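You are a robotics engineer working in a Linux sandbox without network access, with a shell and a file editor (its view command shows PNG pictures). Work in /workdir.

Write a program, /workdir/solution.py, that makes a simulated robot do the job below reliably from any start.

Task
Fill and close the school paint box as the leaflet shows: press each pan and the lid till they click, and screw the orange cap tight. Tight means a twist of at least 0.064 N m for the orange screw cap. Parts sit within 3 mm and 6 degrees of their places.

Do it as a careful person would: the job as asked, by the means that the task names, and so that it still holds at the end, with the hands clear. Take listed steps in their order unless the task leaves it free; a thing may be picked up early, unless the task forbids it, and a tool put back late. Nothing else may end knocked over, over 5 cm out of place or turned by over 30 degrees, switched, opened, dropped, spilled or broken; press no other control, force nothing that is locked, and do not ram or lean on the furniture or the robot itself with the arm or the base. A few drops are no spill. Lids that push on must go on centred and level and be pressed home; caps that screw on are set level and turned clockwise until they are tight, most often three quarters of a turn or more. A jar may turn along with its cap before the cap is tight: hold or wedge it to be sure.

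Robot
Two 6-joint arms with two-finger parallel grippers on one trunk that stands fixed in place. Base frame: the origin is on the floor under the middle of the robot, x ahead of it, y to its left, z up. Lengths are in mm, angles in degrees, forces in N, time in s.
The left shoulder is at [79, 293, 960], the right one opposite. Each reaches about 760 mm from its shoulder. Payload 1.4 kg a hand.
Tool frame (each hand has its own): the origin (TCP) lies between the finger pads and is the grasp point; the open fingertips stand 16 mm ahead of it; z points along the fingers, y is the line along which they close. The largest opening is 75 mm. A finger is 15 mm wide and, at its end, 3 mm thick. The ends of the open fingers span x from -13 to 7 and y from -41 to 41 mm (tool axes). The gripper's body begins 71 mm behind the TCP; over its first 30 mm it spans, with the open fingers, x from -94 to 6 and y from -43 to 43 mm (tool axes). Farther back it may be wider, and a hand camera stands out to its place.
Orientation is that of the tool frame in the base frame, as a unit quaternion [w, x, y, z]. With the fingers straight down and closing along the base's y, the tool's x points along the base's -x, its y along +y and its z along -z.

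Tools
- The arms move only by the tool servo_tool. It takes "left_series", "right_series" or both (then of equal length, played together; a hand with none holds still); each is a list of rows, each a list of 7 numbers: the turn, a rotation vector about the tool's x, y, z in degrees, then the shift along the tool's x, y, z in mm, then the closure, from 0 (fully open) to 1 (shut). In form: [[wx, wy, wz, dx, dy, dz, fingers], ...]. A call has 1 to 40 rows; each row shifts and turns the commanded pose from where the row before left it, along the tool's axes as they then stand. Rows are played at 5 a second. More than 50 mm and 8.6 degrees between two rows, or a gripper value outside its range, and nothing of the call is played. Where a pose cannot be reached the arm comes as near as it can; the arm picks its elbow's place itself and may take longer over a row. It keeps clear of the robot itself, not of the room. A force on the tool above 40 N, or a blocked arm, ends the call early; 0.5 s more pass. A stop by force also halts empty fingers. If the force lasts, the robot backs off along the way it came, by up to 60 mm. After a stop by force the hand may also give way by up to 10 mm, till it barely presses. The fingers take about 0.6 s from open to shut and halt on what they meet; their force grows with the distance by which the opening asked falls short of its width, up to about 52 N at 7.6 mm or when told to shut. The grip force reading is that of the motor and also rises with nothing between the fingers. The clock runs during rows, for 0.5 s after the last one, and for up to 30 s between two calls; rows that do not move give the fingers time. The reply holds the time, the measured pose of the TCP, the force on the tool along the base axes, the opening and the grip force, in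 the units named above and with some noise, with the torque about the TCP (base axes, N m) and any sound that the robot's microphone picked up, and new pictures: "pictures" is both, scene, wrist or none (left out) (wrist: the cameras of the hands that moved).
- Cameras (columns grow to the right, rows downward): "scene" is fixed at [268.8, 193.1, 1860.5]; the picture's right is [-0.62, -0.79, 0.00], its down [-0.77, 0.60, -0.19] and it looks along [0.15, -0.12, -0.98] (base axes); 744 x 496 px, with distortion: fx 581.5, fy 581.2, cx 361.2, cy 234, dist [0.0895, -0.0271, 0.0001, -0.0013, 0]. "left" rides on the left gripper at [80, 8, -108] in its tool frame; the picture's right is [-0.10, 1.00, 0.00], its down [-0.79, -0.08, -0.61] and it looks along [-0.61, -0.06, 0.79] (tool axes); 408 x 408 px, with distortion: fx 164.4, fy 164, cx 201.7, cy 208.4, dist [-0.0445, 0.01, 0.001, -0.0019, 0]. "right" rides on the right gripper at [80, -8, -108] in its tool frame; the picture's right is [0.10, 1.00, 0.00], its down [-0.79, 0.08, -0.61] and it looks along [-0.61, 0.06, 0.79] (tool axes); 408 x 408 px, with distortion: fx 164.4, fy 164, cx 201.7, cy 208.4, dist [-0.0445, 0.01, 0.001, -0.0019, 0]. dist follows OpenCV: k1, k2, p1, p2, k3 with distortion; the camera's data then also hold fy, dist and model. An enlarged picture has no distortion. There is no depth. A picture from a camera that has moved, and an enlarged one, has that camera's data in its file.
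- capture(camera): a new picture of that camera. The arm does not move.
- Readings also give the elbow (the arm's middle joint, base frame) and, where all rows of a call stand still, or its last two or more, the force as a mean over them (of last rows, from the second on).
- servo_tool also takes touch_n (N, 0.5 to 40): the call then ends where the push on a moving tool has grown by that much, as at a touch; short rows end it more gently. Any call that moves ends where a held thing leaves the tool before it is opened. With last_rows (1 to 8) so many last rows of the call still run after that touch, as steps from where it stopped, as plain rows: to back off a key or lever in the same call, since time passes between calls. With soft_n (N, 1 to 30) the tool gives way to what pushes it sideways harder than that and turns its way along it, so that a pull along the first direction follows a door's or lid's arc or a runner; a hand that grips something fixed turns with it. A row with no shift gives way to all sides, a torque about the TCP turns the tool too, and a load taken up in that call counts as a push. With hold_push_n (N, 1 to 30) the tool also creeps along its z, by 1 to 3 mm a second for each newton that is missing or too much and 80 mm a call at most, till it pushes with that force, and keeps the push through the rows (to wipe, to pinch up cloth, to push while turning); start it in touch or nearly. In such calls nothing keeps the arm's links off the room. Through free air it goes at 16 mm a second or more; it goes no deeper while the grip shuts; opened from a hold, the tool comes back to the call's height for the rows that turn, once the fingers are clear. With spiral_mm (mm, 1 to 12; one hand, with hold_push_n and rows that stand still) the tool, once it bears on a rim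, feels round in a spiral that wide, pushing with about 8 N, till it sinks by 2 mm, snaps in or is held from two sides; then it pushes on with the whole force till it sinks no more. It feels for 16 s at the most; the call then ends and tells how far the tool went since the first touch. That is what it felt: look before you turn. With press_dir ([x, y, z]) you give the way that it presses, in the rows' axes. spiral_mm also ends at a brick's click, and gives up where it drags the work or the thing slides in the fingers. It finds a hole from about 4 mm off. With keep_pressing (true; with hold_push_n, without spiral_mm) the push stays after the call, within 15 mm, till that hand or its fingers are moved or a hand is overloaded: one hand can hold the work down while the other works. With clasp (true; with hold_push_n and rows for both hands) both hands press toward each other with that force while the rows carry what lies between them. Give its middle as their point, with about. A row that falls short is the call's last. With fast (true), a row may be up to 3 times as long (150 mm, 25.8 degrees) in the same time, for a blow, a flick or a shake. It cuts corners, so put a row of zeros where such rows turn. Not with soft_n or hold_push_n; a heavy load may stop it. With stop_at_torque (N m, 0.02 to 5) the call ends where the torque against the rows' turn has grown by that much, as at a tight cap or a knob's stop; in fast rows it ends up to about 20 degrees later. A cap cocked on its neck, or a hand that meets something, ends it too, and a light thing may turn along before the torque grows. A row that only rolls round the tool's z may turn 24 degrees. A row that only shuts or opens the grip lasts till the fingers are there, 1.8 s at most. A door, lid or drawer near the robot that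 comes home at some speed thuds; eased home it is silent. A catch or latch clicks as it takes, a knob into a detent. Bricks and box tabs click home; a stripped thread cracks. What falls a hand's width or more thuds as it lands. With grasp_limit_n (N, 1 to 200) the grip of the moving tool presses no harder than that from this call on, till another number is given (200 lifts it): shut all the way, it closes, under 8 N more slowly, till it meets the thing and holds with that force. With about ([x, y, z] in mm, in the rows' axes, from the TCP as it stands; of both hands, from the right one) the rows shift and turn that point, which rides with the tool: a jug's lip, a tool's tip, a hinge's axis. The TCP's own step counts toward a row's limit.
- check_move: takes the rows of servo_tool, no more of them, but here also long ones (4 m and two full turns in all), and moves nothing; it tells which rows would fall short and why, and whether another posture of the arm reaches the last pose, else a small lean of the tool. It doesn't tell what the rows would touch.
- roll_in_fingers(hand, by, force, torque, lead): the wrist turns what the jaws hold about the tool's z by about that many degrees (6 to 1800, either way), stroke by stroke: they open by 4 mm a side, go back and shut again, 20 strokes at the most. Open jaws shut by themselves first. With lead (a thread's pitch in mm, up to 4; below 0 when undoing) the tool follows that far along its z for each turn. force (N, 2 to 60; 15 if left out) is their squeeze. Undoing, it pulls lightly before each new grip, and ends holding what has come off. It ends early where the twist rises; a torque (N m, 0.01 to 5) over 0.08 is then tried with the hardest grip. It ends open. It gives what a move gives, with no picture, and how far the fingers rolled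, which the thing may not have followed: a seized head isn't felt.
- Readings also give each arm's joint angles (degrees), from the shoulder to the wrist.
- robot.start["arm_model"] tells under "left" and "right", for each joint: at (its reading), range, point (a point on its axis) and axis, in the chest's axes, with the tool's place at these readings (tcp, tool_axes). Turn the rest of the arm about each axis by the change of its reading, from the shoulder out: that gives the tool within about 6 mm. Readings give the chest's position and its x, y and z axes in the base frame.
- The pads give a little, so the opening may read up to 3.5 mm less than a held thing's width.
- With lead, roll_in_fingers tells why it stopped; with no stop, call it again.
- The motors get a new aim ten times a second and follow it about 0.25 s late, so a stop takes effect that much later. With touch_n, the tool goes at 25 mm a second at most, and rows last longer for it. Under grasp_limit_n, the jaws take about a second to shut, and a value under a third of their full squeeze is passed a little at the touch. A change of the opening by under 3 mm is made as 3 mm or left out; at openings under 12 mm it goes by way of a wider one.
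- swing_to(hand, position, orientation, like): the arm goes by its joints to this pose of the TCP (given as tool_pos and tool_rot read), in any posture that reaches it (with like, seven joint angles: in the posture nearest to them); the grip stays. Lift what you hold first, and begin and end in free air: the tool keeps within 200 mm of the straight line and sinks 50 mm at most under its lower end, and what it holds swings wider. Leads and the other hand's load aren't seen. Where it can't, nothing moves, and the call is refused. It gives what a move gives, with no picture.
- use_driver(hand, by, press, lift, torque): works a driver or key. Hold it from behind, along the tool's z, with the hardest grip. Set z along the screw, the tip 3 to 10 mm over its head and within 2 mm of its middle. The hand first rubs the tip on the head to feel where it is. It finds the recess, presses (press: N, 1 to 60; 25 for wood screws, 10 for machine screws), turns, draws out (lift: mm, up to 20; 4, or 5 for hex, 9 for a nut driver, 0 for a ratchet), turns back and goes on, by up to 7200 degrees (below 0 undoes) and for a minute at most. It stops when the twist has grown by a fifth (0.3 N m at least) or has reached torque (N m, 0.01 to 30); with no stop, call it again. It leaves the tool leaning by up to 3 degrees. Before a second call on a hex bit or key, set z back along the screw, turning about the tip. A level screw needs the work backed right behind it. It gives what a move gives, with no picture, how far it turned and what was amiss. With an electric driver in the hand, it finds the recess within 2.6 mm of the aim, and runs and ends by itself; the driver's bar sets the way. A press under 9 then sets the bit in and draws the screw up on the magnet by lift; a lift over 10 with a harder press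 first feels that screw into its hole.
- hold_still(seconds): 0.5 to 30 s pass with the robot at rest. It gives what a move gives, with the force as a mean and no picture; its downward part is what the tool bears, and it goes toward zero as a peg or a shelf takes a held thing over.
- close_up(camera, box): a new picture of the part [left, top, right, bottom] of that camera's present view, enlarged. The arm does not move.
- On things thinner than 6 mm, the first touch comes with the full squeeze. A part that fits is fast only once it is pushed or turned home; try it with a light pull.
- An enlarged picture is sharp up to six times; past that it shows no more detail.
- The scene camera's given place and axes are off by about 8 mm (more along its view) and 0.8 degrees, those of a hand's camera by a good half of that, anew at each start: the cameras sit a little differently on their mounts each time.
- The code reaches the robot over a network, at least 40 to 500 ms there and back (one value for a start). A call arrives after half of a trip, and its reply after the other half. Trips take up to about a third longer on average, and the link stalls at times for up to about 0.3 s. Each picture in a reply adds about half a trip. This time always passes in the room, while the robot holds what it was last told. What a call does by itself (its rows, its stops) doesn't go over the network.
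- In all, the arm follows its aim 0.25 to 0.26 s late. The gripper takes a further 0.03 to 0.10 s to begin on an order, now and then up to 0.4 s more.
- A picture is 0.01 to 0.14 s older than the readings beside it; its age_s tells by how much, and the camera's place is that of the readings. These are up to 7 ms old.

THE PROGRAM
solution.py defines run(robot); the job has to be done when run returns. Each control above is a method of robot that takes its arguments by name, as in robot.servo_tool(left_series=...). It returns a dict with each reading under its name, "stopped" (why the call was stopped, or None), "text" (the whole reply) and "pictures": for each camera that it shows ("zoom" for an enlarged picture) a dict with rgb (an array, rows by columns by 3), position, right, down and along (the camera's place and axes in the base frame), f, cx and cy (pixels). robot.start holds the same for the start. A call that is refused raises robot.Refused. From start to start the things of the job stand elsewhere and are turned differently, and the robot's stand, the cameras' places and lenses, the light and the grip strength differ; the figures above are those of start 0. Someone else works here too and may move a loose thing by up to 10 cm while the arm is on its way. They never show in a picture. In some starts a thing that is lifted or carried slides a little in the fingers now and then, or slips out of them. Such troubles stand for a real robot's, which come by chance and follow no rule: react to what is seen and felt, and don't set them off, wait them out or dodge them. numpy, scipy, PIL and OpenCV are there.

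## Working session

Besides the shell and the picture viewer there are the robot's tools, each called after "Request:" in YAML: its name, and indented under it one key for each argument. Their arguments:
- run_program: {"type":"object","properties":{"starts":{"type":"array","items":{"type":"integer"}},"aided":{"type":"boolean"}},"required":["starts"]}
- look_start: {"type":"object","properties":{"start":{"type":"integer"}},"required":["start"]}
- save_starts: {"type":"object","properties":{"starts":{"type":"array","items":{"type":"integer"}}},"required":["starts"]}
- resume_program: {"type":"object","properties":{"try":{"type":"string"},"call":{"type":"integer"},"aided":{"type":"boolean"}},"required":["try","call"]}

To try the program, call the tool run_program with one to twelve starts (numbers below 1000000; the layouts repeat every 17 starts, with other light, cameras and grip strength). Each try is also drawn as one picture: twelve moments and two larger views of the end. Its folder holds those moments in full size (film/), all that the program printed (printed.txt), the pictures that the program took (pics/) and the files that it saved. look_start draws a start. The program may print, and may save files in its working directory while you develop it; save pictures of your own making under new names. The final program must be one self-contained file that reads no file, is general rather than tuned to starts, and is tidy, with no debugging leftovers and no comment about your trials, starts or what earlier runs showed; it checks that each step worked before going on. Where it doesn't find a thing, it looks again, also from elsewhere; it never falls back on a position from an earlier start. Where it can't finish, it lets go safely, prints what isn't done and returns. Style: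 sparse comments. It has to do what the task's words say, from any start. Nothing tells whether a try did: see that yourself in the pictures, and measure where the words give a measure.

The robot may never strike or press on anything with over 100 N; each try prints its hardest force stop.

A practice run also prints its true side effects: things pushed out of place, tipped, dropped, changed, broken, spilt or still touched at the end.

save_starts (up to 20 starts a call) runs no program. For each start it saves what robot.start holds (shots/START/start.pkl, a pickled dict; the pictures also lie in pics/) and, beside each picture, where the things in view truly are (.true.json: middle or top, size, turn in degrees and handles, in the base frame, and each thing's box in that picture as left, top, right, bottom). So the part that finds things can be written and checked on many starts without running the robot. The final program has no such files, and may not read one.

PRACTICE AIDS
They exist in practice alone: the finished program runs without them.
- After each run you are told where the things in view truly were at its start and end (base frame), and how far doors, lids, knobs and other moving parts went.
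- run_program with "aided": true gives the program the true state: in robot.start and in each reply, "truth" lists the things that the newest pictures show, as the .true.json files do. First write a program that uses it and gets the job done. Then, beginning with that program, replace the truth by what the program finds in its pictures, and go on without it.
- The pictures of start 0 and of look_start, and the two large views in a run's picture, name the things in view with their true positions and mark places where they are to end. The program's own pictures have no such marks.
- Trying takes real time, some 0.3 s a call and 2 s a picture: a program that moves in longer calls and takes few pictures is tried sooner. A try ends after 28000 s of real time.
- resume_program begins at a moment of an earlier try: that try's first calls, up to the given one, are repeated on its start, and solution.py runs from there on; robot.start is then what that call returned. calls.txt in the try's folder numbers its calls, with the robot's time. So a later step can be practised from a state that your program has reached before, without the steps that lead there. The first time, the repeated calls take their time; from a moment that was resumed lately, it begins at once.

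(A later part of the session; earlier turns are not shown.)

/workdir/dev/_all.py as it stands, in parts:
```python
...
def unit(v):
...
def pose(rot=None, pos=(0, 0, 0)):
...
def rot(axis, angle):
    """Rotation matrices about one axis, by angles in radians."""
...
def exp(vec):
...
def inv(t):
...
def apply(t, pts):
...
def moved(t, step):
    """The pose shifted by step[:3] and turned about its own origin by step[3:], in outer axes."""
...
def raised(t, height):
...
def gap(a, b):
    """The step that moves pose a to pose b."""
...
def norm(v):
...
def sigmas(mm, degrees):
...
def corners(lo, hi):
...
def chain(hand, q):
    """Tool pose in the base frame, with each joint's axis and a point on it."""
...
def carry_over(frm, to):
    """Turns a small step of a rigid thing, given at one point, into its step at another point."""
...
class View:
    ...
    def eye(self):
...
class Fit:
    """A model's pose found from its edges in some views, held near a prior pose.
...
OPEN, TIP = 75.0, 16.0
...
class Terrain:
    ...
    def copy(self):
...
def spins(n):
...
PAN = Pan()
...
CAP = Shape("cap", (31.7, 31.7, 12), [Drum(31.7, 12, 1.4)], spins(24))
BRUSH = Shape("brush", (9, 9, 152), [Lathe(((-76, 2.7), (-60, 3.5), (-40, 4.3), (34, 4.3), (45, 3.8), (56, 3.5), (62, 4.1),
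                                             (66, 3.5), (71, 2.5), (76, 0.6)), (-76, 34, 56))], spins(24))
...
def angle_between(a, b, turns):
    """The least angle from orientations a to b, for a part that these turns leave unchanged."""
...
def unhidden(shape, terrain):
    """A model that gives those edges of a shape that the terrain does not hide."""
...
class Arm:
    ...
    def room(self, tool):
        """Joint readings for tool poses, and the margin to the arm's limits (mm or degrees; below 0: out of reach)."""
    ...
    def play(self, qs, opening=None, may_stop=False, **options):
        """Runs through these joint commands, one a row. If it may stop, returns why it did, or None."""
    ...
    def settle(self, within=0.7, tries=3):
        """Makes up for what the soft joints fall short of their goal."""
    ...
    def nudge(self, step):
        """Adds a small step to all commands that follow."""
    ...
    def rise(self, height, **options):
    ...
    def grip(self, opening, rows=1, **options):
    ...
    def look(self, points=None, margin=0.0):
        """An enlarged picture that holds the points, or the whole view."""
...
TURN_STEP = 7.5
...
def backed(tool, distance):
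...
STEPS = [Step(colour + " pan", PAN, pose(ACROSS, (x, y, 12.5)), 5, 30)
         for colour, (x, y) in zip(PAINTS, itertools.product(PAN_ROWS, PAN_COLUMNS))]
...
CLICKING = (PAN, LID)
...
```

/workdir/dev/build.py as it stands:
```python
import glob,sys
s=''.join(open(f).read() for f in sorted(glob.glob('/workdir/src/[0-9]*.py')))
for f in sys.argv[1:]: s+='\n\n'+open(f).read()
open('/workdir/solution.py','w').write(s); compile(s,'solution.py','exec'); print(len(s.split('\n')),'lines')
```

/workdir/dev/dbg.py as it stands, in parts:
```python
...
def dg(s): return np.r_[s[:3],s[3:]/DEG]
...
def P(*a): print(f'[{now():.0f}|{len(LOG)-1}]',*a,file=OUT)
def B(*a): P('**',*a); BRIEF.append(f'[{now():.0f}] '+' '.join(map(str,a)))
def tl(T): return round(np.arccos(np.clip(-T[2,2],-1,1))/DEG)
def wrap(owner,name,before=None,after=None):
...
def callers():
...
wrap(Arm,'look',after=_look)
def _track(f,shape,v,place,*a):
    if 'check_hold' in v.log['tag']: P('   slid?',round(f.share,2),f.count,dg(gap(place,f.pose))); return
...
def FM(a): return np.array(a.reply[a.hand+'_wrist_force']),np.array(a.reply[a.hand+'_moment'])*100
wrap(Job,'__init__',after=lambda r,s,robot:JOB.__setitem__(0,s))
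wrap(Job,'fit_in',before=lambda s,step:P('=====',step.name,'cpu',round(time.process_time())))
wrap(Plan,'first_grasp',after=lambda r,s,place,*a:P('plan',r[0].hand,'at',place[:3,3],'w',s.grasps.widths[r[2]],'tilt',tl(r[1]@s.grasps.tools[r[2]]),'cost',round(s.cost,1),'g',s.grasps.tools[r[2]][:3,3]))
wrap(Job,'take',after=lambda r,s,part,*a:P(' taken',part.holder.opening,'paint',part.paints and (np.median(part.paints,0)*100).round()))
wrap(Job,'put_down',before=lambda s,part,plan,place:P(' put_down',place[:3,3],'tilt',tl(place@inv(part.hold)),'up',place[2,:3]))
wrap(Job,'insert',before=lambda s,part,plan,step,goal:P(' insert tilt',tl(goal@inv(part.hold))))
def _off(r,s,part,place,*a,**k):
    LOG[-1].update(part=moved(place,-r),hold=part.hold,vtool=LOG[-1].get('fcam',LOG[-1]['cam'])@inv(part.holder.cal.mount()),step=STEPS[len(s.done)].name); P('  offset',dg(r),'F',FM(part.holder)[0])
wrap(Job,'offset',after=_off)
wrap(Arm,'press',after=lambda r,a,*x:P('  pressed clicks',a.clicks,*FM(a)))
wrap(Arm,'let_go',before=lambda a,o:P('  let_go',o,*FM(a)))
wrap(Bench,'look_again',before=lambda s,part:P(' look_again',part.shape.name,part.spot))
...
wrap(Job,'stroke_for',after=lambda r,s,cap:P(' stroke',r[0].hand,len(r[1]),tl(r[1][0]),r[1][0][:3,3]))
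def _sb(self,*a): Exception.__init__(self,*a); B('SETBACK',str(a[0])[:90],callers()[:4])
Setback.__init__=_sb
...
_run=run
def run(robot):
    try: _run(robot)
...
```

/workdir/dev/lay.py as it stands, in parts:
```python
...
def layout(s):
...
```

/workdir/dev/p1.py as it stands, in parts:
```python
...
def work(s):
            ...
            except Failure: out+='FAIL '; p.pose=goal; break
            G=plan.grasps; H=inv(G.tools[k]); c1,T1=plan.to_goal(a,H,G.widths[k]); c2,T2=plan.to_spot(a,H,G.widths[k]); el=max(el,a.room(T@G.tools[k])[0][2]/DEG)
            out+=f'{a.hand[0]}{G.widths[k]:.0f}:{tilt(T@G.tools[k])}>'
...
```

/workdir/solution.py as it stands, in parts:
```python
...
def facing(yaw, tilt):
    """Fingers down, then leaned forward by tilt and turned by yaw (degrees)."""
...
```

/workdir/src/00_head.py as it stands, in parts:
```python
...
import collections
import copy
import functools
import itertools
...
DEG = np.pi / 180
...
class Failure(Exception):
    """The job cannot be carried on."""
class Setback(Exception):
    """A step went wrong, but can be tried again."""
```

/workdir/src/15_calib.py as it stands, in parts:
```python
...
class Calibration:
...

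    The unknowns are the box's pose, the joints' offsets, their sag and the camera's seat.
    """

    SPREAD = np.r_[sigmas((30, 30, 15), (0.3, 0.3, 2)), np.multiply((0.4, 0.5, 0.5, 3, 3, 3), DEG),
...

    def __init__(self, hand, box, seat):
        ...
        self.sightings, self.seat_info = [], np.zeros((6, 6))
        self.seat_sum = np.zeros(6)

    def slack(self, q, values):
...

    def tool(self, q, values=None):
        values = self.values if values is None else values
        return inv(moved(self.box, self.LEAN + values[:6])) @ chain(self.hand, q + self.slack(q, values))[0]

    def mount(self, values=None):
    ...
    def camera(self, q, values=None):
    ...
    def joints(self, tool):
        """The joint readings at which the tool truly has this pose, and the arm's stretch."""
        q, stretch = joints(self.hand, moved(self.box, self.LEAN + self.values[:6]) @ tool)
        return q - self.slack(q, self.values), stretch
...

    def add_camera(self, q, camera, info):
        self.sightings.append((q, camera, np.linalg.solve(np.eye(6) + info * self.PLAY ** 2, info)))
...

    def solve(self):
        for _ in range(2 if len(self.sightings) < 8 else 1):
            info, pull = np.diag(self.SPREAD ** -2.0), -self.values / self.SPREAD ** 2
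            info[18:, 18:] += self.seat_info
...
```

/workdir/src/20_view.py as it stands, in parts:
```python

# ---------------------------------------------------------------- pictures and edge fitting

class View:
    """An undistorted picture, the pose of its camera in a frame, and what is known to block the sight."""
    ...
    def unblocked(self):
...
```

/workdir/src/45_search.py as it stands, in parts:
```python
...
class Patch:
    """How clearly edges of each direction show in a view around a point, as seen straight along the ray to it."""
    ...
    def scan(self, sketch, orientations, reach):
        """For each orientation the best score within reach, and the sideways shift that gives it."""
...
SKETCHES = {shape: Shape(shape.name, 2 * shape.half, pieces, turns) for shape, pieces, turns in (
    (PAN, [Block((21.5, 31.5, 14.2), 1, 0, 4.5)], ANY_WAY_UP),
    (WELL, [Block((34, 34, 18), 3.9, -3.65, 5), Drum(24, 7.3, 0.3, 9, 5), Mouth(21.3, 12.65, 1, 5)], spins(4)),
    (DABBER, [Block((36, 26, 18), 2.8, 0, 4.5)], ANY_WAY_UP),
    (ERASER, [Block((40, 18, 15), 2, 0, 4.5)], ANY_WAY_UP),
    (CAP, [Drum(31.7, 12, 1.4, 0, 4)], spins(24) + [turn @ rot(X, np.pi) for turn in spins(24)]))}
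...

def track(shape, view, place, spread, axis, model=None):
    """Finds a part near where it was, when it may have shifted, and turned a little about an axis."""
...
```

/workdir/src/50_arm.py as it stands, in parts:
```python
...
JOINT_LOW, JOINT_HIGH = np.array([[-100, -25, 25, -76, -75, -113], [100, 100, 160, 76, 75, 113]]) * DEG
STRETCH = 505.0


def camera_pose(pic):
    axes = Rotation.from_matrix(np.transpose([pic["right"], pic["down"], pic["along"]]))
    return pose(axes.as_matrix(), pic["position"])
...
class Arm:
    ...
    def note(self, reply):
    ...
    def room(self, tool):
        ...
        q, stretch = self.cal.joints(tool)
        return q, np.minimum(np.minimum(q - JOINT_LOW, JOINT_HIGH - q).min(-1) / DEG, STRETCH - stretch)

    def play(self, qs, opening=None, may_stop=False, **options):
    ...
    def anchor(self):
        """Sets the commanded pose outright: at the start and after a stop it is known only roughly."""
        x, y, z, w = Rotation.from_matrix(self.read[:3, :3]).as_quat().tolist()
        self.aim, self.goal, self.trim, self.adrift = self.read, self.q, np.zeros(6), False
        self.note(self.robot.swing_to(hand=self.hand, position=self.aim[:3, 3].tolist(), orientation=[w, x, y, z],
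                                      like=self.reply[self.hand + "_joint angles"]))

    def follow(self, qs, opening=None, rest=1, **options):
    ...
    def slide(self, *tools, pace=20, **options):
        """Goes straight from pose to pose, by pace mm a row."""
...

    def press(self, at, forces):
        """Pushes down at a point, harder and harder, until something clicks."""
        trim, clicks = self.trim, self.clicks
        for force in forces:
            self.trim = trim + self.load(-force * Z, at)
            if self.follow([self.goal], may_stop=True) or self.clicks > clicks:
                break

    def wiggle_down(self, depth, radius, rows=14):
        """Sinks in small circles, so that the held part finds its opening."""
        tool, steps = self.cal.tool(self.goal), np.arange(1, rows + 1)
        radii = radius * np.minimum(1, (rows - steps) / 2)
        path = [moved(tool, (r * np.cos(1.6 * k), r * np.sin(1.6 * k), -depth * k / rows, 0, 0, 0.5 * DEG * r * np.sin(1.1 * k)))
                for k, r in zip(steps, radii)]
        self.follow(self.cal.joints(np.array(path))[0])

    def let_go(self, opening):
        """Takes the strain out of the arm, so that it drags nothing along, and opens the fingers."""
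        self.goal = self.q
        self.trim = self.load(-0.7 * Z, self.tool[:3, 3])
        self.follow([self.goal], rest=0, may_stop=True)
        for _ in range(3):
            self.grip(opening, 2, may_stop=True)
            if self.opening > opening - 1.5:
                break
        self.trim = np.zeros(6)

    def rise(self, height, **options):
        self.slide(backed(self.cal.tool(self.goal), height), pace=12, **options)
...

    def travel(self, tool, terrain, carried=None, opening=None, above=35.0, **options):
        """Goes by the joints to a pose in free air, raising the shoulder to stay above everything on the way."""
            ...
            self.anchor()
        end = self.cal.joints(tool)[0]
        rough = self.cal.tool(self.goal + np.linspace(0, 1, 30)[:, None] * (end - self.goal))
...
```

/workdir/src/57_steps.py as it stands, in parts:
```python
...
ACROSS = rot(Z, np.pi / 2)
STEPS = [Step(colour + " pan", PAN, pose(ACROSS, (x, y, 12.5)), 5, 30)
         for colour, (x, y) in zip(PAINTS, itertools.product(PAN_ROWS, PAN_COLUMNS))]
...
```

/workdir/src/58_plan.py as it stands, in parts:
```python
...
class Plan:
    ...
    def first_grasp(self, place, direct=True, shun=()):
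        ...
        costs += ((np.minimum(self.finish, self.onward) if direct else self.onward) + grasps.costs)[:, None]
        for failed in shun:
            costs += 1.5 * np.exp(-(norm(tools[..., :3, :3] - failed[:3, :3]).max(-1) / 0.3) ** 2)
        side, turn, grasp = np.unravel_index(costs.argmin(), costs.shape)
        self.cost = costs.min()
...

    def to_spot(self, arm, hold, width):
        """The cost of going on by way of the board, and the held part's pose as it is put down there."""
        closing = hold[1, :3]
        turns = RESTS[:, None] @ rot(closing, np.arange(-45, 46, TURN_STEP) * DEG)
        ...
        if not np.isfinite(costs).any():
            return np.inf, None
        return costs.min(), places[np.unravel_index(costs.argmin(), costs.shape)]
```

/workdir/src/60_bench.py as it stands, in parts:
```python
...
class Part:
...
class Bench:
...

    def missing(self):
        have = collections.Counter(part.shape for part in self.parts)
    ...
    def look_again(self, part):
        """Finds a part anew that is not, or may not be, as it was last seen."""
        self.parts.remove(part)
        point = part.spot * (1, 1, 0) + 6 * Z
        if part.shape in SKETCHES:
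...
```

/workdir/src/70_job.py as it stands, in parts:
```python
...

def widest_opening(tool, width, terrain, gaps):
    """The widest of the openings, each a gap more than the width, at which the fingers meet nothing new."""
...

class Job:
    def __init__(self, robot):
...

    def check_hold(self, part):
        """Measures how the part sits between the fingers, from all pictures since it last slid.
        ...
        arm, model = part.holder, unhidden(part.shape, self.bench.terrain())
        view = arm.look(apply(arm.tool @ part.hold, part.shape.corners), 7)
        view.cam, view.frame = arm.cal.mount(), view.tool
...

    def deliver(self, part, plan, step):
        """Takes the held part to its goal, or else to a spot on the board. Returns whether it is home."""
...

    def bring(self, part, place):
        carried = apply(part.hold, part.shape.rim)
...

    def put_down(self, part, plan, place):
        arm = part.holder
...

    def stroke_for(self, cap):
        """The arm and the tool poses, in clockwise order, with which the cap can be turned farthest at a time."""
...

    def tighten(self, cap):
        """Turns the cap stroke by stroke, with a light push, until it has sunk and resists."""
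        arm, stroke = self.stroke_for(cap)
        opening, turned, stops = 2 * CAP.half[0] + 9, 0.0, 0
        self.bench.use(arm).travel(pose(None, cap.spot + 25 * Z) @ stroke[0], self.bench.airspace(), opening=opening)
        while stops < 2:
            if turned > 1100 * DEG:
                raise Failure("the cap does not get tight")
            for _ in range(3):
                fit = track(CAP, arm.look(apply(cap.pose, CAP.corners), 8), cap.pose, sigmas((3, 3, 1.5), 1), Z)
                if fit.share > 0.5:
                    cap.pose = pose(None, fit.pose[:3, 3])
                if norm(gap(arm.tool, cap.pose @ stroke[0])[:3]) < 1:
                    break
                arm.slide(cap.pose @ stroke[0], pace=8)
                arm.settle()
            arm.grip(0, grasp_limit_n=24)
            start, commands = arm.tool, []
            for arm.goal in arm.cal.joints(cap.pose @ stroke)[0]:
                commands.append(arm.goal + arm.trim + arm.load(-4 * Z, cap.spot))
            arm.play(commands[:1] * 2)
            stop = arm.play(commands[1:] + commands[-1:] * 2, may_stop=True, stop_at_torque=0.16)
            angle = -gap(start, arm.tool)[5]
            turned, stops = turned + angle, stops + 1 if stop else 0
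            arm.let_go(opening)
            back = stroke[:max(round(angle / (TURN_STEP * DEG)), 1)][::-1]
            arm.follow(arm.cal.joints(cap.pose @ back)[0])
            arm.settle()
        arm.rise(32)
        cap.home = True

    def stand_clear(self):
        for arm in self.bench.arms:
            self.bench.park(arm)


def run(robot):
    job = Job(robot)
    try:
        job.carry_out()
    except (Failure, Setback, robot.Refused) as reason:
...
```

```bash
cd /workdir && cp -r src src_bak_022 && python - <<'E'
import re
def sub(f,a,b,n=1):
    s=open(f).read(); assert s.count(a)>=1,(f,a); assert n!=1 or s.count(a)==1,(f,a,s.count(a)); open(f,'w').write(s.replace(a,b))
f='src/15_calib.py'
sub(f,'''    The unknowns are the box's pose, the joints' offsets, their sag and the camera's seat.
''','''    The unknowns are the box's pose, the joints' offsets, their sag and the camera's seat.
    For fine work in one posture, a patch takes up what they leave unexplained.
''')
sub(f,"        self.seat_sum = np.zeros(6)\n","        self.seat_sum, self.patch = np.zeros(6), np.eye(4)\n")
sub(f,'''    def tool(self, q, values=None):
        values = self.values if values is None else values
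        return inv(moved(self.box, self.LEAN + values[:6])) @ chain(self.hand, q + self.slack(q, values))[0]
''','''    def base(self, values):
        return self.patch @ inv(moved(self.box, self.LEAN + values[:6]))

    def tool(self, q, values=None):
        values = self.values if values is None else values
        return self.base(values) @ chain(self.hand, q + self.slack(q, values))[0]
''')
sub(f,"joints(self.hand, moved(self.box, self.LEAN + self.values[:6]) @ tool)","joints(self.hand, inv(self.base(self.values)) @ tool)")
sub(f,'''    def add_camera(self''','''    def pin(self, q, camera):
        self.patch = camera @ inv(self.camera(q)) @ self.patch

    def unpin(self):
        self.patch = np.eye(4)

    def add_camera(self''')
sub(f,'''    def solve(self):
''','''    def solve(self):
        self.unpin()
''')

f='src/45_search.py'
s=open(f).read(); s=s[:s.index('def track(')]+'''def track(shape, view, place, spread, axis, model=None, reach=12):
    """Finds a part near where it was, when it may have shifted, and turned a little about an axis."""
    model, reaches = model or shape.edges, (4, 3, 2, 1, 0.7) if shape in SKETCHES else (9, 6, 4, 3, 2, 1)
    fits = [Fit(model, [view], place, spread, reaches)]
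    if fits[0].share < 0.85:
        if shape in SKETCHES:
            ways = rot(axis, np.arange(-24, 25, 6) * DEG) @ place[:3, :3]
            scores, shifts = Patch(view, place[:3, 3]).scan(SKETCHES[shape], ways, reach)
            starts = [pose(ways[k], place[:3, 3] + shifts[k]) for k in np.argsort(-scores)[:2]]
        else:
            starts = [moved(place, (0, 0, 0, *axis * angle * DEG)) for angle in (-18, -12, -6, 6, 12, 18)]
            starts += [moved(place, way * reach * 0.7) for way in spins(6) @ view.cam[:3, 0]]
        fits += [Fit(model, [view], start, 2 * spread, reaches, place) for start in starts]
    return max(fits, key=lambda fit: fit.merit)
'''
open(f,'w').write(s)

f='src/50_arm.py'
sub(f,"STRETCH = 505.0\n",'''STRETCH = 505.0
# The corners of the gripper's body and of its camera, and how far each has to stay from the middle of the trunk.
BULK = np.r_[corners((-96, -46, -105), (8, 46, -66)), corners((80, -20, -124), (101, 20, -99))]
KEEP_OFF = np.repeat((175.0, 152.0), 8)
''')
sub(f,'''        return q, np.minimum(np.minimum(q - JOINT_LOW, JOINT_HIGH - q).min(-1) / DEG, STRETCH - stretch)
''','''        bulk = apply(chain(self.hand, q)[0], BULK)[..., :2]
        trunk = (norm(np.maximum(abs(bulk) - (0, 260), 0)) - KEEP_OFF).min(-1)
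        return q, np.min([np.minimum(q - JOINT_LOW, JOINT_HIGH - q).min(-1) / DEG, STRETCH - stretch, trunk], 0)
''')
sub(f,'''        self.aim, self.goal, self.trim, self.adrift = self.read, self.q, np.zeros(6), False
        self.note(self.robot.swing_to(hand=self.hand, position=self.aim[:3, 3].tolist(), orientation=[w, x, y, z],
                                      like=self.reply[self.hand + "_joint angles"]))
''','''        with contextlib.suppress(self.robot.Refused):
            reply = self.robot.swing_to(hand=self.hand, position=self.read[:3, 3].tolist(), orientation=[w, x, y, z],
                                        like=self.reply[self.hand + "_joint angles"])
            self.aim, self.goal, self.trim, self.adrift = self.read, self.q, np.zeros(6), False
            self.note(reply)
''')
s=open(f).read(); a=s.index('    def press('); b=s.index('    def let_go(')
s=s[:a]+'''    def press(self, at, forces):
        """Pushes down at a point, harder and harder. Returns whether something clicked."""
        trim, clicks = self.trim, self.clicks
        for force in forces:
            self.trim = trim + self.load(-force * Z, at)
            if self.follow([self.goal], rest=2, may_stop=True) or self.clicks > clicks:
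                break
        self.goal, self.trim = self.q, np.zeros(6)
        return self.clicks > clicks

    def dip(self, height, depth=0.0):
        """Rises by height and sinks slowly to depth below the goal: then friction acts alike each time."""
        tool = self.cal.tool(self.goal)
        levels = np.r_[np.multiply(height, (0.5, 1, 1))[:3 * (height > 0)], np.arange(height - 1.5, -depth, -1.5), -depth]
        self.follow(self.cal.joints(pose(tool[:3, :3], tool[:3, 3] + np.outer(levels, Z)))[0])

    def touch_down(self):
        for _ in range(6):
            height = self.tool[2, 3]
            self.slide(raised(self.cal.tool(self.goal), -5), pace=2.6)
            if height - self.tool[2, 3] < 2.5:
                break

'''+s[b:]
open(f,'w').write(s)
s=open(f).read(); a=s.index('    def travel('); b=s.index('        end = self.cal.joints(tool)[0]')
s=s[:a]+'''    def travel(self, tool, terrain, carried=None, opening=None, above=35.0):
        """Goes to a pose in free air. An empty hand that is stopped on the way rises and sets out once more."""
        self.cal.unpin()
        for last in (carried is not None, True):
            if self.adrift:
                self.anchor()
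            self.trim = np.zeros(6)
            if not self.follow(self.route(tool, terrain, carried, opening, above), opening, may_stop=not last):
                return
            self.slide(moved(self.tool, (25, 0, 50)), may_stop=True)

    def route(self, tool, terrain, carried, opening, above):
        """The way by the joints to a pose, with the shoulder raised to stay above everything."""
'''+s[b:]
open(f,'w').write(s)
sub(f,'''        self.trim = np.zeros(6)
        return self.follow(qs[1:], opening, **options)
''','''        return qs[1:]
''')
sub('src/00_head.py','import copy\n','import contextlib\nimport copy\n')
sub('src/57_steps.py','(x, y, 12.5)), 5, 30)','(x, y, 12.5)), 5, 40)')
f='src/58_plan.py'
sub(f,'''        for failed in shun:
            costs += 1.5 * np.exp(-(norm(tools[..., :3, :3] - failed[:3, :3]).max(-1) / 0.3) ** 2)
''','''        for arm, failed in shun:
            costs[self.arms.index(arm)] += 0.5 + 2.5 * np.exp(-(norm(tools[..., :3, :3] - failed[:3, :3]).max(-1) / 0.4) ** 2)
''')
E
grep -n "unblocked\|\.sure" src/*.py
```

```text
src/20_view.py:16:    def unblocked(self):
src/60_bench.py:103:        """A picture of the box or a part of it, with the camera's pose corrected by it if view.sure."""
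src/60_bench.py:105:        view.sure = arm.find_box(view, self.landmarks(view), learn)
```

```bash
cd /workdir && python - <<'E'
s=open('src/70_job.py').read()
def cut(a,b): return s[s.index(a):s.index(b)]
head=cut('\n\n# ------','class Job:')
new=head.replace('def widest_opening','''HOVER = 3.0  # how far above the rim of its place a part is lined up
TAPS = [0.62 * np.sqrt(k) * rot(Z, 2.4 * k) @ X for k in (0, *range(18))]  # where it is aimed on each further try


def widest_opening''')+'''def is_in_place(place, step):
    shape, miss = step.shape, place[:3, 3] - step.goal[:3, 3]
    if shape in (CAP, BRUSH):
        angle = np.arccos(min(place[:3, 2] @ step.goal[:3, 2], 1))
    else:
        angle = angle_between(place[:3, :3], step.goal[:3, :3], shape.turns)
    return norm(miss[:2]) < 3 and -5 < miss[2] < 2.5 and angle < min(6 * DEG, 3 / shape.half.max())


class Job:
    def __init__(self, robot):
        self.bench, self.done = Bench(robot), []

    def carry_out(self):
        self.bench.start_up()
        self.bench.survey()
        for step in STEPS:
            self.fit_in(step)
            self.done.append(step)

    def fit_in(self, step):
        """Moves the step's part, one transfer at a time, until it is home."""
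        bench, failed, part, troubled = self.bench, [], None, False
        for _ in range(14):
            try:
                if troubled:
                    self.recover(part)
                part, troubled = bench.held() or bench.part_for(step), False
                if part.holder or step.shape in CLICKING or not is_in_place(part.pose, step):
                    self.transfer(part, step, failed)
                elif step.shape is CAP:
                    self.tighten(part)
                else:
                    part.pose, part.home = step.goal, True
                if part.home:
                    return
            except Setback:
                troubled = True
        raise Failure(f"the {step.name} does not go in")

    def transfer(self, part, step, failed):
        """Takes a part to its goal, or else to a spot on the board from which that is easier."""
        plan = self.plan_for(part, step)
        if not part.holder and not self.take(part, plan, step, failed):
            return
        direct, goal = plan.to_goal(part.holder, part.hold, part.width)
        known = part is self.bench.part_for(step) and (part.shape is not PAN or part.paints)
        if not (known and direct <= min(plan.to_spot(part)[0], 99) and self.insert(part, plan, step, goal)):
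            self.put_down(part, plan)

    def plan_for(self, part, step):
        for arm in self.bench.arms:
            arm.cal.unpin()
        return Plan(self.bench.arms, self.bench.terrain(part), part.shape, step.goal)

    def recover(self, part):
        for arm in self.bench.arms:
            if not arm.parked:
                if part.holder is arm and arm.opening < part.width - 7:
                    part.holder, part.pose = None, arm.tool @ part.hold
                if part.holder is not arm and arm.asked == 0:
                    arm.let_go(min(max(arm.opening + 6, 20), OPEN))
                arm.slide(raised(arm.tool, 35), pace=12, may_stop=True)
        if not part.holder:
            self.bench.look_again(part)

    @staticmethod
    def find(arm, part, place, first=False):
        """The pose in which the arm's camera sees a part that is expected at a place."""
        corners_, spread = apply(place, part.shape.corners), sigmas((4, 4, 2.5), (2, 2, 5))
        view = arm.look(corners_, 12 if first else 6)
        fit = track(part.shape, view, place, spread, Z)
        if first and fit.share < 0.65:
            view = arm.look(corners_, 30)
            fit = track(part.shape, view, place, 1.5 * spread, Z, reach=25)
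        stranger = Part(part.shape, fit.pose)
        stranger.note_paint(view, fit.pose)
        if fit.share < 0.5 or (norm(gap(place, fit.pose)[:3]) > 10 and part.unlikeness(stranger) > 0.3):
            raise Setback("the part is not where it was")
        part.paints += stranger.paints
        return fit.pose

    def take(self, part, plan, step, failed):
        """Picks a part up. Returns False if, seen from close by, it lies so that another grasp is needed."""
        arm, place, number = plan.first_grasp(part.pose, part.shape is not PAN or bool(part.paints), failed)
        grasp, part.width = plan.grasps.tools[number], plan.grasps.widths[number]
        failed.append((arm, place @ grasp))
        opening = widest_opening(place @ grasp, part.width, plan.roomy, (7, 10, 14))
        self.bench.use(arm).travel(backed(place @ grasp, 32), self.bench.airspace(), opening=opening)
        expected, place = place, self.find(arm, part, place, True)
        if norm(gap(expected, place)[3:]) > 12 * DEG or arm.room(place @ grasp)[1] < -4:
            part.pose = place
            return False
        for height in (12, 0, 0):
            if norm(gap(arm.tool, place @ grasp)[:3]) < 1.2:
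                break
            arm.slide(backed(place @ grasp, height), pace=10 if height else 4)
            arm.settle(1.0)
            place = self.find(arm, part, place)
        arm.grip(0, grasp_limit_n=step.grip)
        if abs(arm.opening - part.width + 1.5) > 4.5:
            arm.let_go(opening)
            raise Setback("the fingers missed the part")
        part.pose, part.holder, part.views = place, arm, []
        part.hold = part.first_hold = moved(inv(grasp), gap(inv(grasp), inv(arm.tool) @ place) * (1, 0, 1, 0, 1, 0))
        arm.slide(raised(arm.cal.tool(arm.goal), 30), pace=12)
        self.check_hold(part)
        failed.pop()
        return True

'''+cut('    def check_hold','    def deliver').replace('''        view = arm.look(apply(arm.tool @ part.hold''','''        if arm.opening < part.width - 7:
            raise Setback("the part has slipped out")
        view = arm.look(apply(arm.tool @ part.hold''')+cut('    def bring','    def put_down')+'''    def put_down(self, part, plan):
        arm = part.holder
        arm.cal.unpin()
        place = plan.to_spot(part)[1]
        self.bring(part, raised(place, 24))
        arm.slide(raised(place, 3) @ inv(part.hold), pace=6)
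        arm.touch_down()
        self.release(part, plan.roomy, (7, 10, 16))
        part.pose = raised(part.pose, place[2, 3] - part.spot[2])
        if np.sort(abs(part.pose[2, :3]))[1] > 0.12:
            self.bench.look_again(part)

    def sight(self, arm, place, radius, learn=False):
        """A picture of the box around a place, which also pins the arm's calibration to it."""
        view = self.bench.sight_box(arm, place[:3, 3], radius, learn)
        if view.sure:
            arm.cal.pin(view.q, view.cam)
        return view

    def offset(self, part, place):
        """The step from where the held part is seen to be to the given pose."""
        self.check_hold(part)
        return gap(self.sight(part.holder, place, max(75, norm(part.shape.half))).tool @ part.hold, place)

    def insert(self, part, plan, step, goal):
        """Sets the held part into its place, presses it if it has to click, and lets go. Returns whether it went in."""
        arm, aims = part.holder, iter(TAPS)
        self.bring(part, raised(goal, 28))
        if not self.sight(arm, goal, 110, True).sure:
            self.sight(arm, goal, 170, True)
        for _ in range(3):
            if not np.isfinite(plan.to_goal(arm, part.hold, part.width)[0]):
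                break
            self.line_up(part, raised(goal, step.depth + HOVER))
            clicks = arm.clicks
            if self.feel_in(part, goal, step.depth, itertools.islice(aims, 6)):
                part.home = part.shape in CLICKING and (arm.clicks > clicks or arm.press(goal[:3, 3], (7, 13, 16, 19, 22, 25)))
                if part.home or part.shape not in CLICKING:
                    self.release(part, plan.terrain, (3.5, 5, 7, 10))
                    part.pose = goal if part.home else self.find_in_box(arm, part, goal)
                    return True
            arm.slide(raised(arm.tool, step.depth + 12), pace=6)
            self.check_hold(part)
        return False

    def line_up(self, part, place):
        arm = part.holder
        arm.slide(raised(place, 10) @ inv(part.hold), raised(place, -2) @ inv(part.hold), pace=2.5)
        for _ in range(4):
            miss = self.offset(part, place)
            if abs(miss[:2]).max() < 0.6 and abs(miss[2]) < 2 and abs(miss[3:]).max() * norm(part.shape.half) < 0.8:
                break
            arm.nudge(0.8 * carry_over(place[:3, 3], arm.tool[:3, 3]) @ miss)
            arm.dip(8)

    def feel_in(self, part, goal, depth, aims):
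        """Sets the part down lightly, again and again and aiming anew each time, until it sinks past the rim."""
        arm, floor = part.holder, -0.55 * depth
        arm.dip(0, HOVER + depth + 3)
        for aim in aims:
            miss = self.offset(part, goal)
            if miss[2] > floor and norm(miss[:2]) < 3:
                return True
            floor = min(floor, max(miss[2], -depth - 2) + 0.6 * depth)
            # The part rests on the rim, so its height shows how far off its distance from the camera is.
            sight = unit(goal[:3, 3] - arm.cal.camera(arm.q)[:3, 3])
            miss[:3] += aim - sight * np.clip(miss[2] + depth, -1.5, 1.5) * sight[2] / (sight[2] ** 2 + 0.4)
            arm.nudge(0.8 * carry_over(goal[:3, 3], arm.tool[:3, 3]) @ (miss * (1, 1, 0, 0, 0, 1)))
            arm.dip(depth + 10)
        miss = self.offset(part, goal)
        return miss[2] > floor and norm(miss[:2]) < 3

    def find_in_box(self, arm, part, place):
        self.sight(arm, place, max(75, norm(part.shape.half)))
        view = arm.look(apply(place, part.shape.corners), 8)
        fit = track(part.shape, view, place, sigmas(2, 4), Z, unhidden(part.shape, self.bench.terrain(part)))
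        if fit.share < 0.5:
            raise Setback("the part is not in its place")
        return fit.pose

'''+cut('    def stroke_for','    def tighten')+'''    def tighten(self, cap):
        """Turns the cap stroke by stroke, with a light push, until it has sunk and resists."""
        arm, stroke = self.stroke_for(cap)
        opening, turned, stops = 2 * CAP.half[0] + 9, 0.0, 0
        self.bench.use(arm).travel(pose(None, cap.spot + 25 * Z) @ stroke[0], self.bench.airspace(), opening=opening)
        cap.pose = pose(None, self.find_in_box(arm, cap, cap.pose)[:3, 3])
        while stops < 2:
            if turned > 1100 * DEG:
                raise Failure("the cap does not get tight")
            for _ in range(3):
                if norm(gap(arm.tool, cap.pose @ stroke[0])[:3]) < 1.2:
                    break
                arm.slide(cap.pose @ stroke[0], pace=6)
                arm.settle()
                fit = track(CAP, arm.look(apply(cap.pose, CAP.corners), 8), cap.pose, sigmas((3, 3, 1.5), 1), Z)
                if fit.share > 0.5:
                    cap.pose = pose(None, fit.pose[:3, 3])
            arm.grip(0, grasp_limit_n=20)
            start, commands = arm.tool, []
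            for arm.goal in arm.cal.joints(cap.pose @ stroke)[0]:
                commands.append(arm.goal + arm.trim + arm.load(-3 * Z, cap.spot))
            arm.play(commands[:1] * 2)
            stop = arm.play(commands[1:] + commands[-1:] * 2, may_stop=True, stop_at_torque=0.16)
            angle = -gap(start, arm.tool)[5]
            turned, stops = turned + angle, stops + 1 if stop else 0
            cap.pose = raised(cap.pose, arm.tool[2, 3] - start[2, 3])
            arm.let_go(opening)
            back = stroke[:max(round(angle / (TURN_STEP * DEG)), 1)][::-1]
            arm.follow(arm.cal.joints(cap.pose @ back)[0])
        arm.rise(32)
        cap.pose, cap.home = self.find_in_box(arm, cap, cap.pose), True

    def stand_clear(self):
        """Puts down whatever is still held, and takes the arms away."""
        troubles, part = (Failure, Setback, self.bench.robot.Refused), self.bench.held()
        if part:
            with contextlib.suppress(*troubles):
                self.put_down(part, self.plan_for(part, STEPS[len(self.done)]))
        for arm in self.bench.arms:
            if arm.asked == 0:
                with contextlib.suppress(*troubles):
                    arm.touch_down()
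                    arm.let_go(min(arm.opening + 8, OPEN))
            with contextlib.suppress(*troubles):
                self.bench.park(arm)


'''+s[s.index('def run('):]
open('src/70_job.py','w').write(new)
def sub(f,a,b):
    s=open(f).read(); assert s.count(a)==1,(f,a,s.count(a)); open(f,'w').write(s.replace(a,b))
f='src/58_plan.py'
sub(f,'''    def to_spot(self, arm, hold, width):
        """The cost of going on by way of the board, and the held part's pose as it is put down there."""
''','''    def to_spot(self, part):
        """The cost of going on by way of the board, and the held part's pose as it is put down there."""
        arm, hold, width = part.holder, part.hold, part.width
''')
sub(f,"            return np.inf, None\n","            return np.inf, part.pose\n")
f='src/60_bench.py'
sub(f,"        self.parts.remove(part)\n        point","        self.parts = [other for other in self.parts if other is not part]\n        point")
sub(f,"    def missing(self):",'''    def held(self):
        return next((part for part in self.parts if part.holder), None)

    def missing(self):''')
sub('src/20_view.py','''    def unblocked(self):
        twin = copy.copy(self)
        twin.clear = np.pad(np.ones_like(self.clear)[2:-2, 2:-2], 2)
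        return twin

''','')
sub('src/00_head.py','import copy\n','')
f='dev/dbg.py'
sub(f,"wrap(Job,'take',after=lambda r,s,part,*a:P(","wrap(Job,'take',after=lambda r,s,part,*a:B('replan') if not r else P(")
sub(f,"wrap(Job,'put_down',before=lambda s,part,plan,place:P(' put_down',place[:3,3],'tilt',tl(place@inv(part.hold)),'up',place[2,:3]))",
"wrap(Job,'bring',before=lambda s,part,place:P(' bring',callers()[0],place[:3,3],'tilt',tl(place@inv(part.hold)),'up',place[2,:3]))")
sub(f,"wrap(Job,'insert',before=lambda s,part,plan,step,goal:P(' insert tilt',tl(goal@inv(part.hold))))","wrap(Job,'insert',after=lambda r,s,part,plan,step,goal:(P if r else B)(' inserted',step.name,r,dg(gap(goal,part.pose))))")
sub(f,"P('  offset',dg(r)","P('  offset',callers()[1],dg(r)")
sub(f,"def _track(f,shape,v,place,*a):","def _track(f,shape,v,place,*a,**k):")
sub(f,"step=STEPS[len(s.done)].name","step=STEP[0]")
sub(f,"wrap(Job,'fit_in',before=lambda s,step:P('=====',step.name,'cpu',round(time.process_time())))","STEP=[0]\nwrap(Job,'fit_in',before=lambda s,step:(STEP.__setitem__(0,step.name),P('=====',step.name,'cpu',round(time.process_time()))))")
sub(f,"B('SETBACK',str(a[0])[:90],callers()[:4])","B('SETBACK',STEP[0],str(a[0])[:60],*callers()[1:4])")
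sub(f,"P('  let_go',o,*FM(a))","P('  let_go',o,*FM(a),'at',a.tool[:3,3],'yaw',round(np.arctan2(-a.tool[0,1],a.tool[1,1])/DEG),'w',a.opening)")
E
cat > dev/z8.py <<'E'
def carry_out(self):
    self.bench.start_up(); self.bench.survey()
    for step in STEPS[:3]+STEPS[12:]:
        try: self.fit_in(step); self.done.append(step)
        except Failure as e:
            B('FAILED',step.name,e)
            p=self.bench.held()
            if p: self.put_down(p,self.plan_for(p,step))
Job.carry_out=carry_out
E
sed -i 's/c2,T2=plan.to_spot(a,H,G.widths\[k\])/p.holder,p.hold,p.width=a,H,G.widths[k]; c2,T2=plan.to_spot(p); p.holder=None/' dev/p1.py
python dev/build.py dev/dbg.py dev/z8.py && time python dev/p1.py 5 15 4 | cut -c1-900
```

```text
2154 lines
pan 2268 15694 0.4; well 2240 17536 0.4; cap 720 6054 0.1; brush 816 9708 0.1; eraser 3402 25826 0.3; dabber 3652 29162 0.2; lid 262 2895 0.2; multiprocessing.pool.RemoteTraceback: 
"""
Traceback (most recent call last):
  File "/workdir/dev/p1.py", line 21, in work
    p=P[name]; out+=f'| {name[:3]} '
      ~^^^^^^
KeyError: 'white'
"""

The above exception was the direct cause of the following exception:

Traceback (most recent call last):
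  File "/workdir/dev/p1.py", line 36, in <module>
    for o in pool.imap(work,map(int,sys.argv[1:])): print(o)
             ~~~~~~~~~^^^^^^^^^^^^^^^^^^^^^^^^^^^^
KeyError: 'white'

real	0m2.311s
user	0m2.172s
sys	0m0.242s
```

```bash
cd /workdir && python - <<'E'
import sys; sys.path.insert(0,'dev')
from lay import layout
T=layout(12)
for n in ('square water well','yellow dabber','paint brush'): print(T[n])
import pickle
print(sorted({r[0] for r in pickle.load(open('dev/r10.pkl','rb'))}))
E
for f in runs/*/trace.txt; do grep -H "identify.*'cap'" $f | head -1 | sed 's/trace.txt.*(.cap./ /' ; done | sort -t_ -k2 | awk '!s[substr($1,10)]++'
```

```text
{'name': 'square water well', 'centre': [353.0, 21.0, 757.0], 'size': [34.0, 34.0, 25.0], 'yaw': -25.0, 'tilt': 137, 'foot_top_z': [731.0, 782.0], 'box': [99, 137, 122, 159]}
{'name': 'yellow dabber', 'centre': [483.0, 525.0, 755.0], 'size': [36.0, 26.0, 18.0], 'yaw': 109.0, 'tilt': 22, 'foot_top_z': [740.0, 770.0], 'box': [336, 183, 356, 201]}
{'name': 'paint brush', 'centre': [500.0, 370.0, 764.0], 'size': [152.0, 9.0, 9.0], 'yaw': -90.0, 'tilt': 10, 'foot_top_z': [759.0, 770.0], 'box': [270, 201, 312, 206]}
[0, 1, 2, 3, 4, 7, 10, 11, 12]
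runs/021_start15/ , 0.97, array([-125.9,   -2.4,    5.8]), 1)
runs/022_start16/ , 0.93, array([-149.6,  294.2,    6.4]), 2)
runs/022_start2/ , 0.94, array([-133.3,  -50.8,    6. ]), 1)
runs/022_start4/ , 0.87, array([-125.2,  -67.1,    5.5]), 1)
runs/021_start5/ , 0.9, array([-118.1,    0.6,    5.5]), 1)
runs/022_start9/ , 0.96, array([-152.3,   61.9,    5.6]), 1)
```

```bash
cd /workdir && cat >> dev/dbg.py <<'E'
def _sv(r,b):
    if not hasattr(b,'dumped'):
        b.dumped=1; pickle.dump(dict(parts=[(p.shape.name,p.pose,p.paints) for p in b.parts],cal=[(a.cal.box,a.cal.seat,a.cal.values) for a in b.arms]),open('parts.pkl','wb'))
wrap(Bench,'survey',after=_sv)
E
python dev/build.py dev/dbg.py dev/z8.py; python -m pyflakes solution.py 2>&1 | head; python - <<'E'
import ast,builtins
s=open('/workdir/solution.py').read(); t=ast.parse(s)
names={n.id for n in ast.walk(t) if isinstance(n,ast.Name) and isinstance(n.ctx,ast.Load)}
defs={n.id for n in ast.walk(t) if isinstance(n,ast.Name) and isinstance(n.ctx,ast.Store)}|{n.name for n in ast.walk(t) if isinstance(n,(ast.FunctionDef,ast.ClassDef))}|{n.arg for n in ast.walk(t) if isinstance(n,ast.arg)}|{(a.asname or a.name) for n in ast.walk(t) if isinstance(n,(ast.Import,ast.ImportFrom)) for a in n.names}
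print(names-defs-set(dir(builtins)))
E
cat > dev/z9.py <<'E'
from lib import *
class R:
    Refused=KeyError
    def __init__(s): s.start=load('shots/4/start.pkl')
r=R(); j=Job(r); a=j.bench.arms[0]
def servo(**k):
    rows=np.array(k['left_series']); assert len(rows)<=40 and norm(rows[:,3:6]).max()<50
    for w in rows: r.T=r.T@pose(exp(w[:3]*DEG),w[3:6])
    x,y,z,w=Rotation.from_matrix(r.T[:3,:3]).as_quat(); return dict(r.start,left_tool_pos=r.T[:3,3],left_tool_rot=[w,x,y,z],stopped=None,text='')
r.T=a.read; r.servo_tool=servo; r.swing_to=lambda **k:dict(r.start,stopped=None,text='')
a.travel(pose(facing(0,0),(0,0,50)),j.bench.airspace()); print(a.tool[:3,3]); a.dip(8); a.dip(0,11); print(a.tool[:3,3]); a.cal.pin(a.q,moved(a.cal.camera(a.q),(3,0,0,0,.02,0))); print(a.tool[:3,3],a.cal.joints(a.tool)[0]-a.q)
a.touch_down(); print(a.tool[:3,3],a.press(0*X,(7,13)),a.room(a.tool)[1])
p=Part(PAN,pose(None,(-100,-200,7.5))); j.bench.parts=[p]; t=time.time(); pl=j.plan_for(p,STEPS[0]); print(time.time()-t,pl.first_grasp(p.pose,True,[(a,a.tool)])[2],is_in_place(p.pose,STEPS[0]),[is_in_place(s.goal,s) for s in STEPS[11:]])
E
python dev/z9.py
```

```text
2158 lines
python3.13: No module named pyflakes
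{'reason'}
[-19.25  10.31  46.44]
[-19.28  10.33  35.43]
[-18.45  10.33  33.85] [ 0.  0. -0.  0.  0.  0.]
[-18.55  10.38   3.82] False -5.3835588692739975
0.7340807914733887 745 False [np.True_, np.True_, np.True_, np.True_, np.True_, np.True_, np.True_]
```

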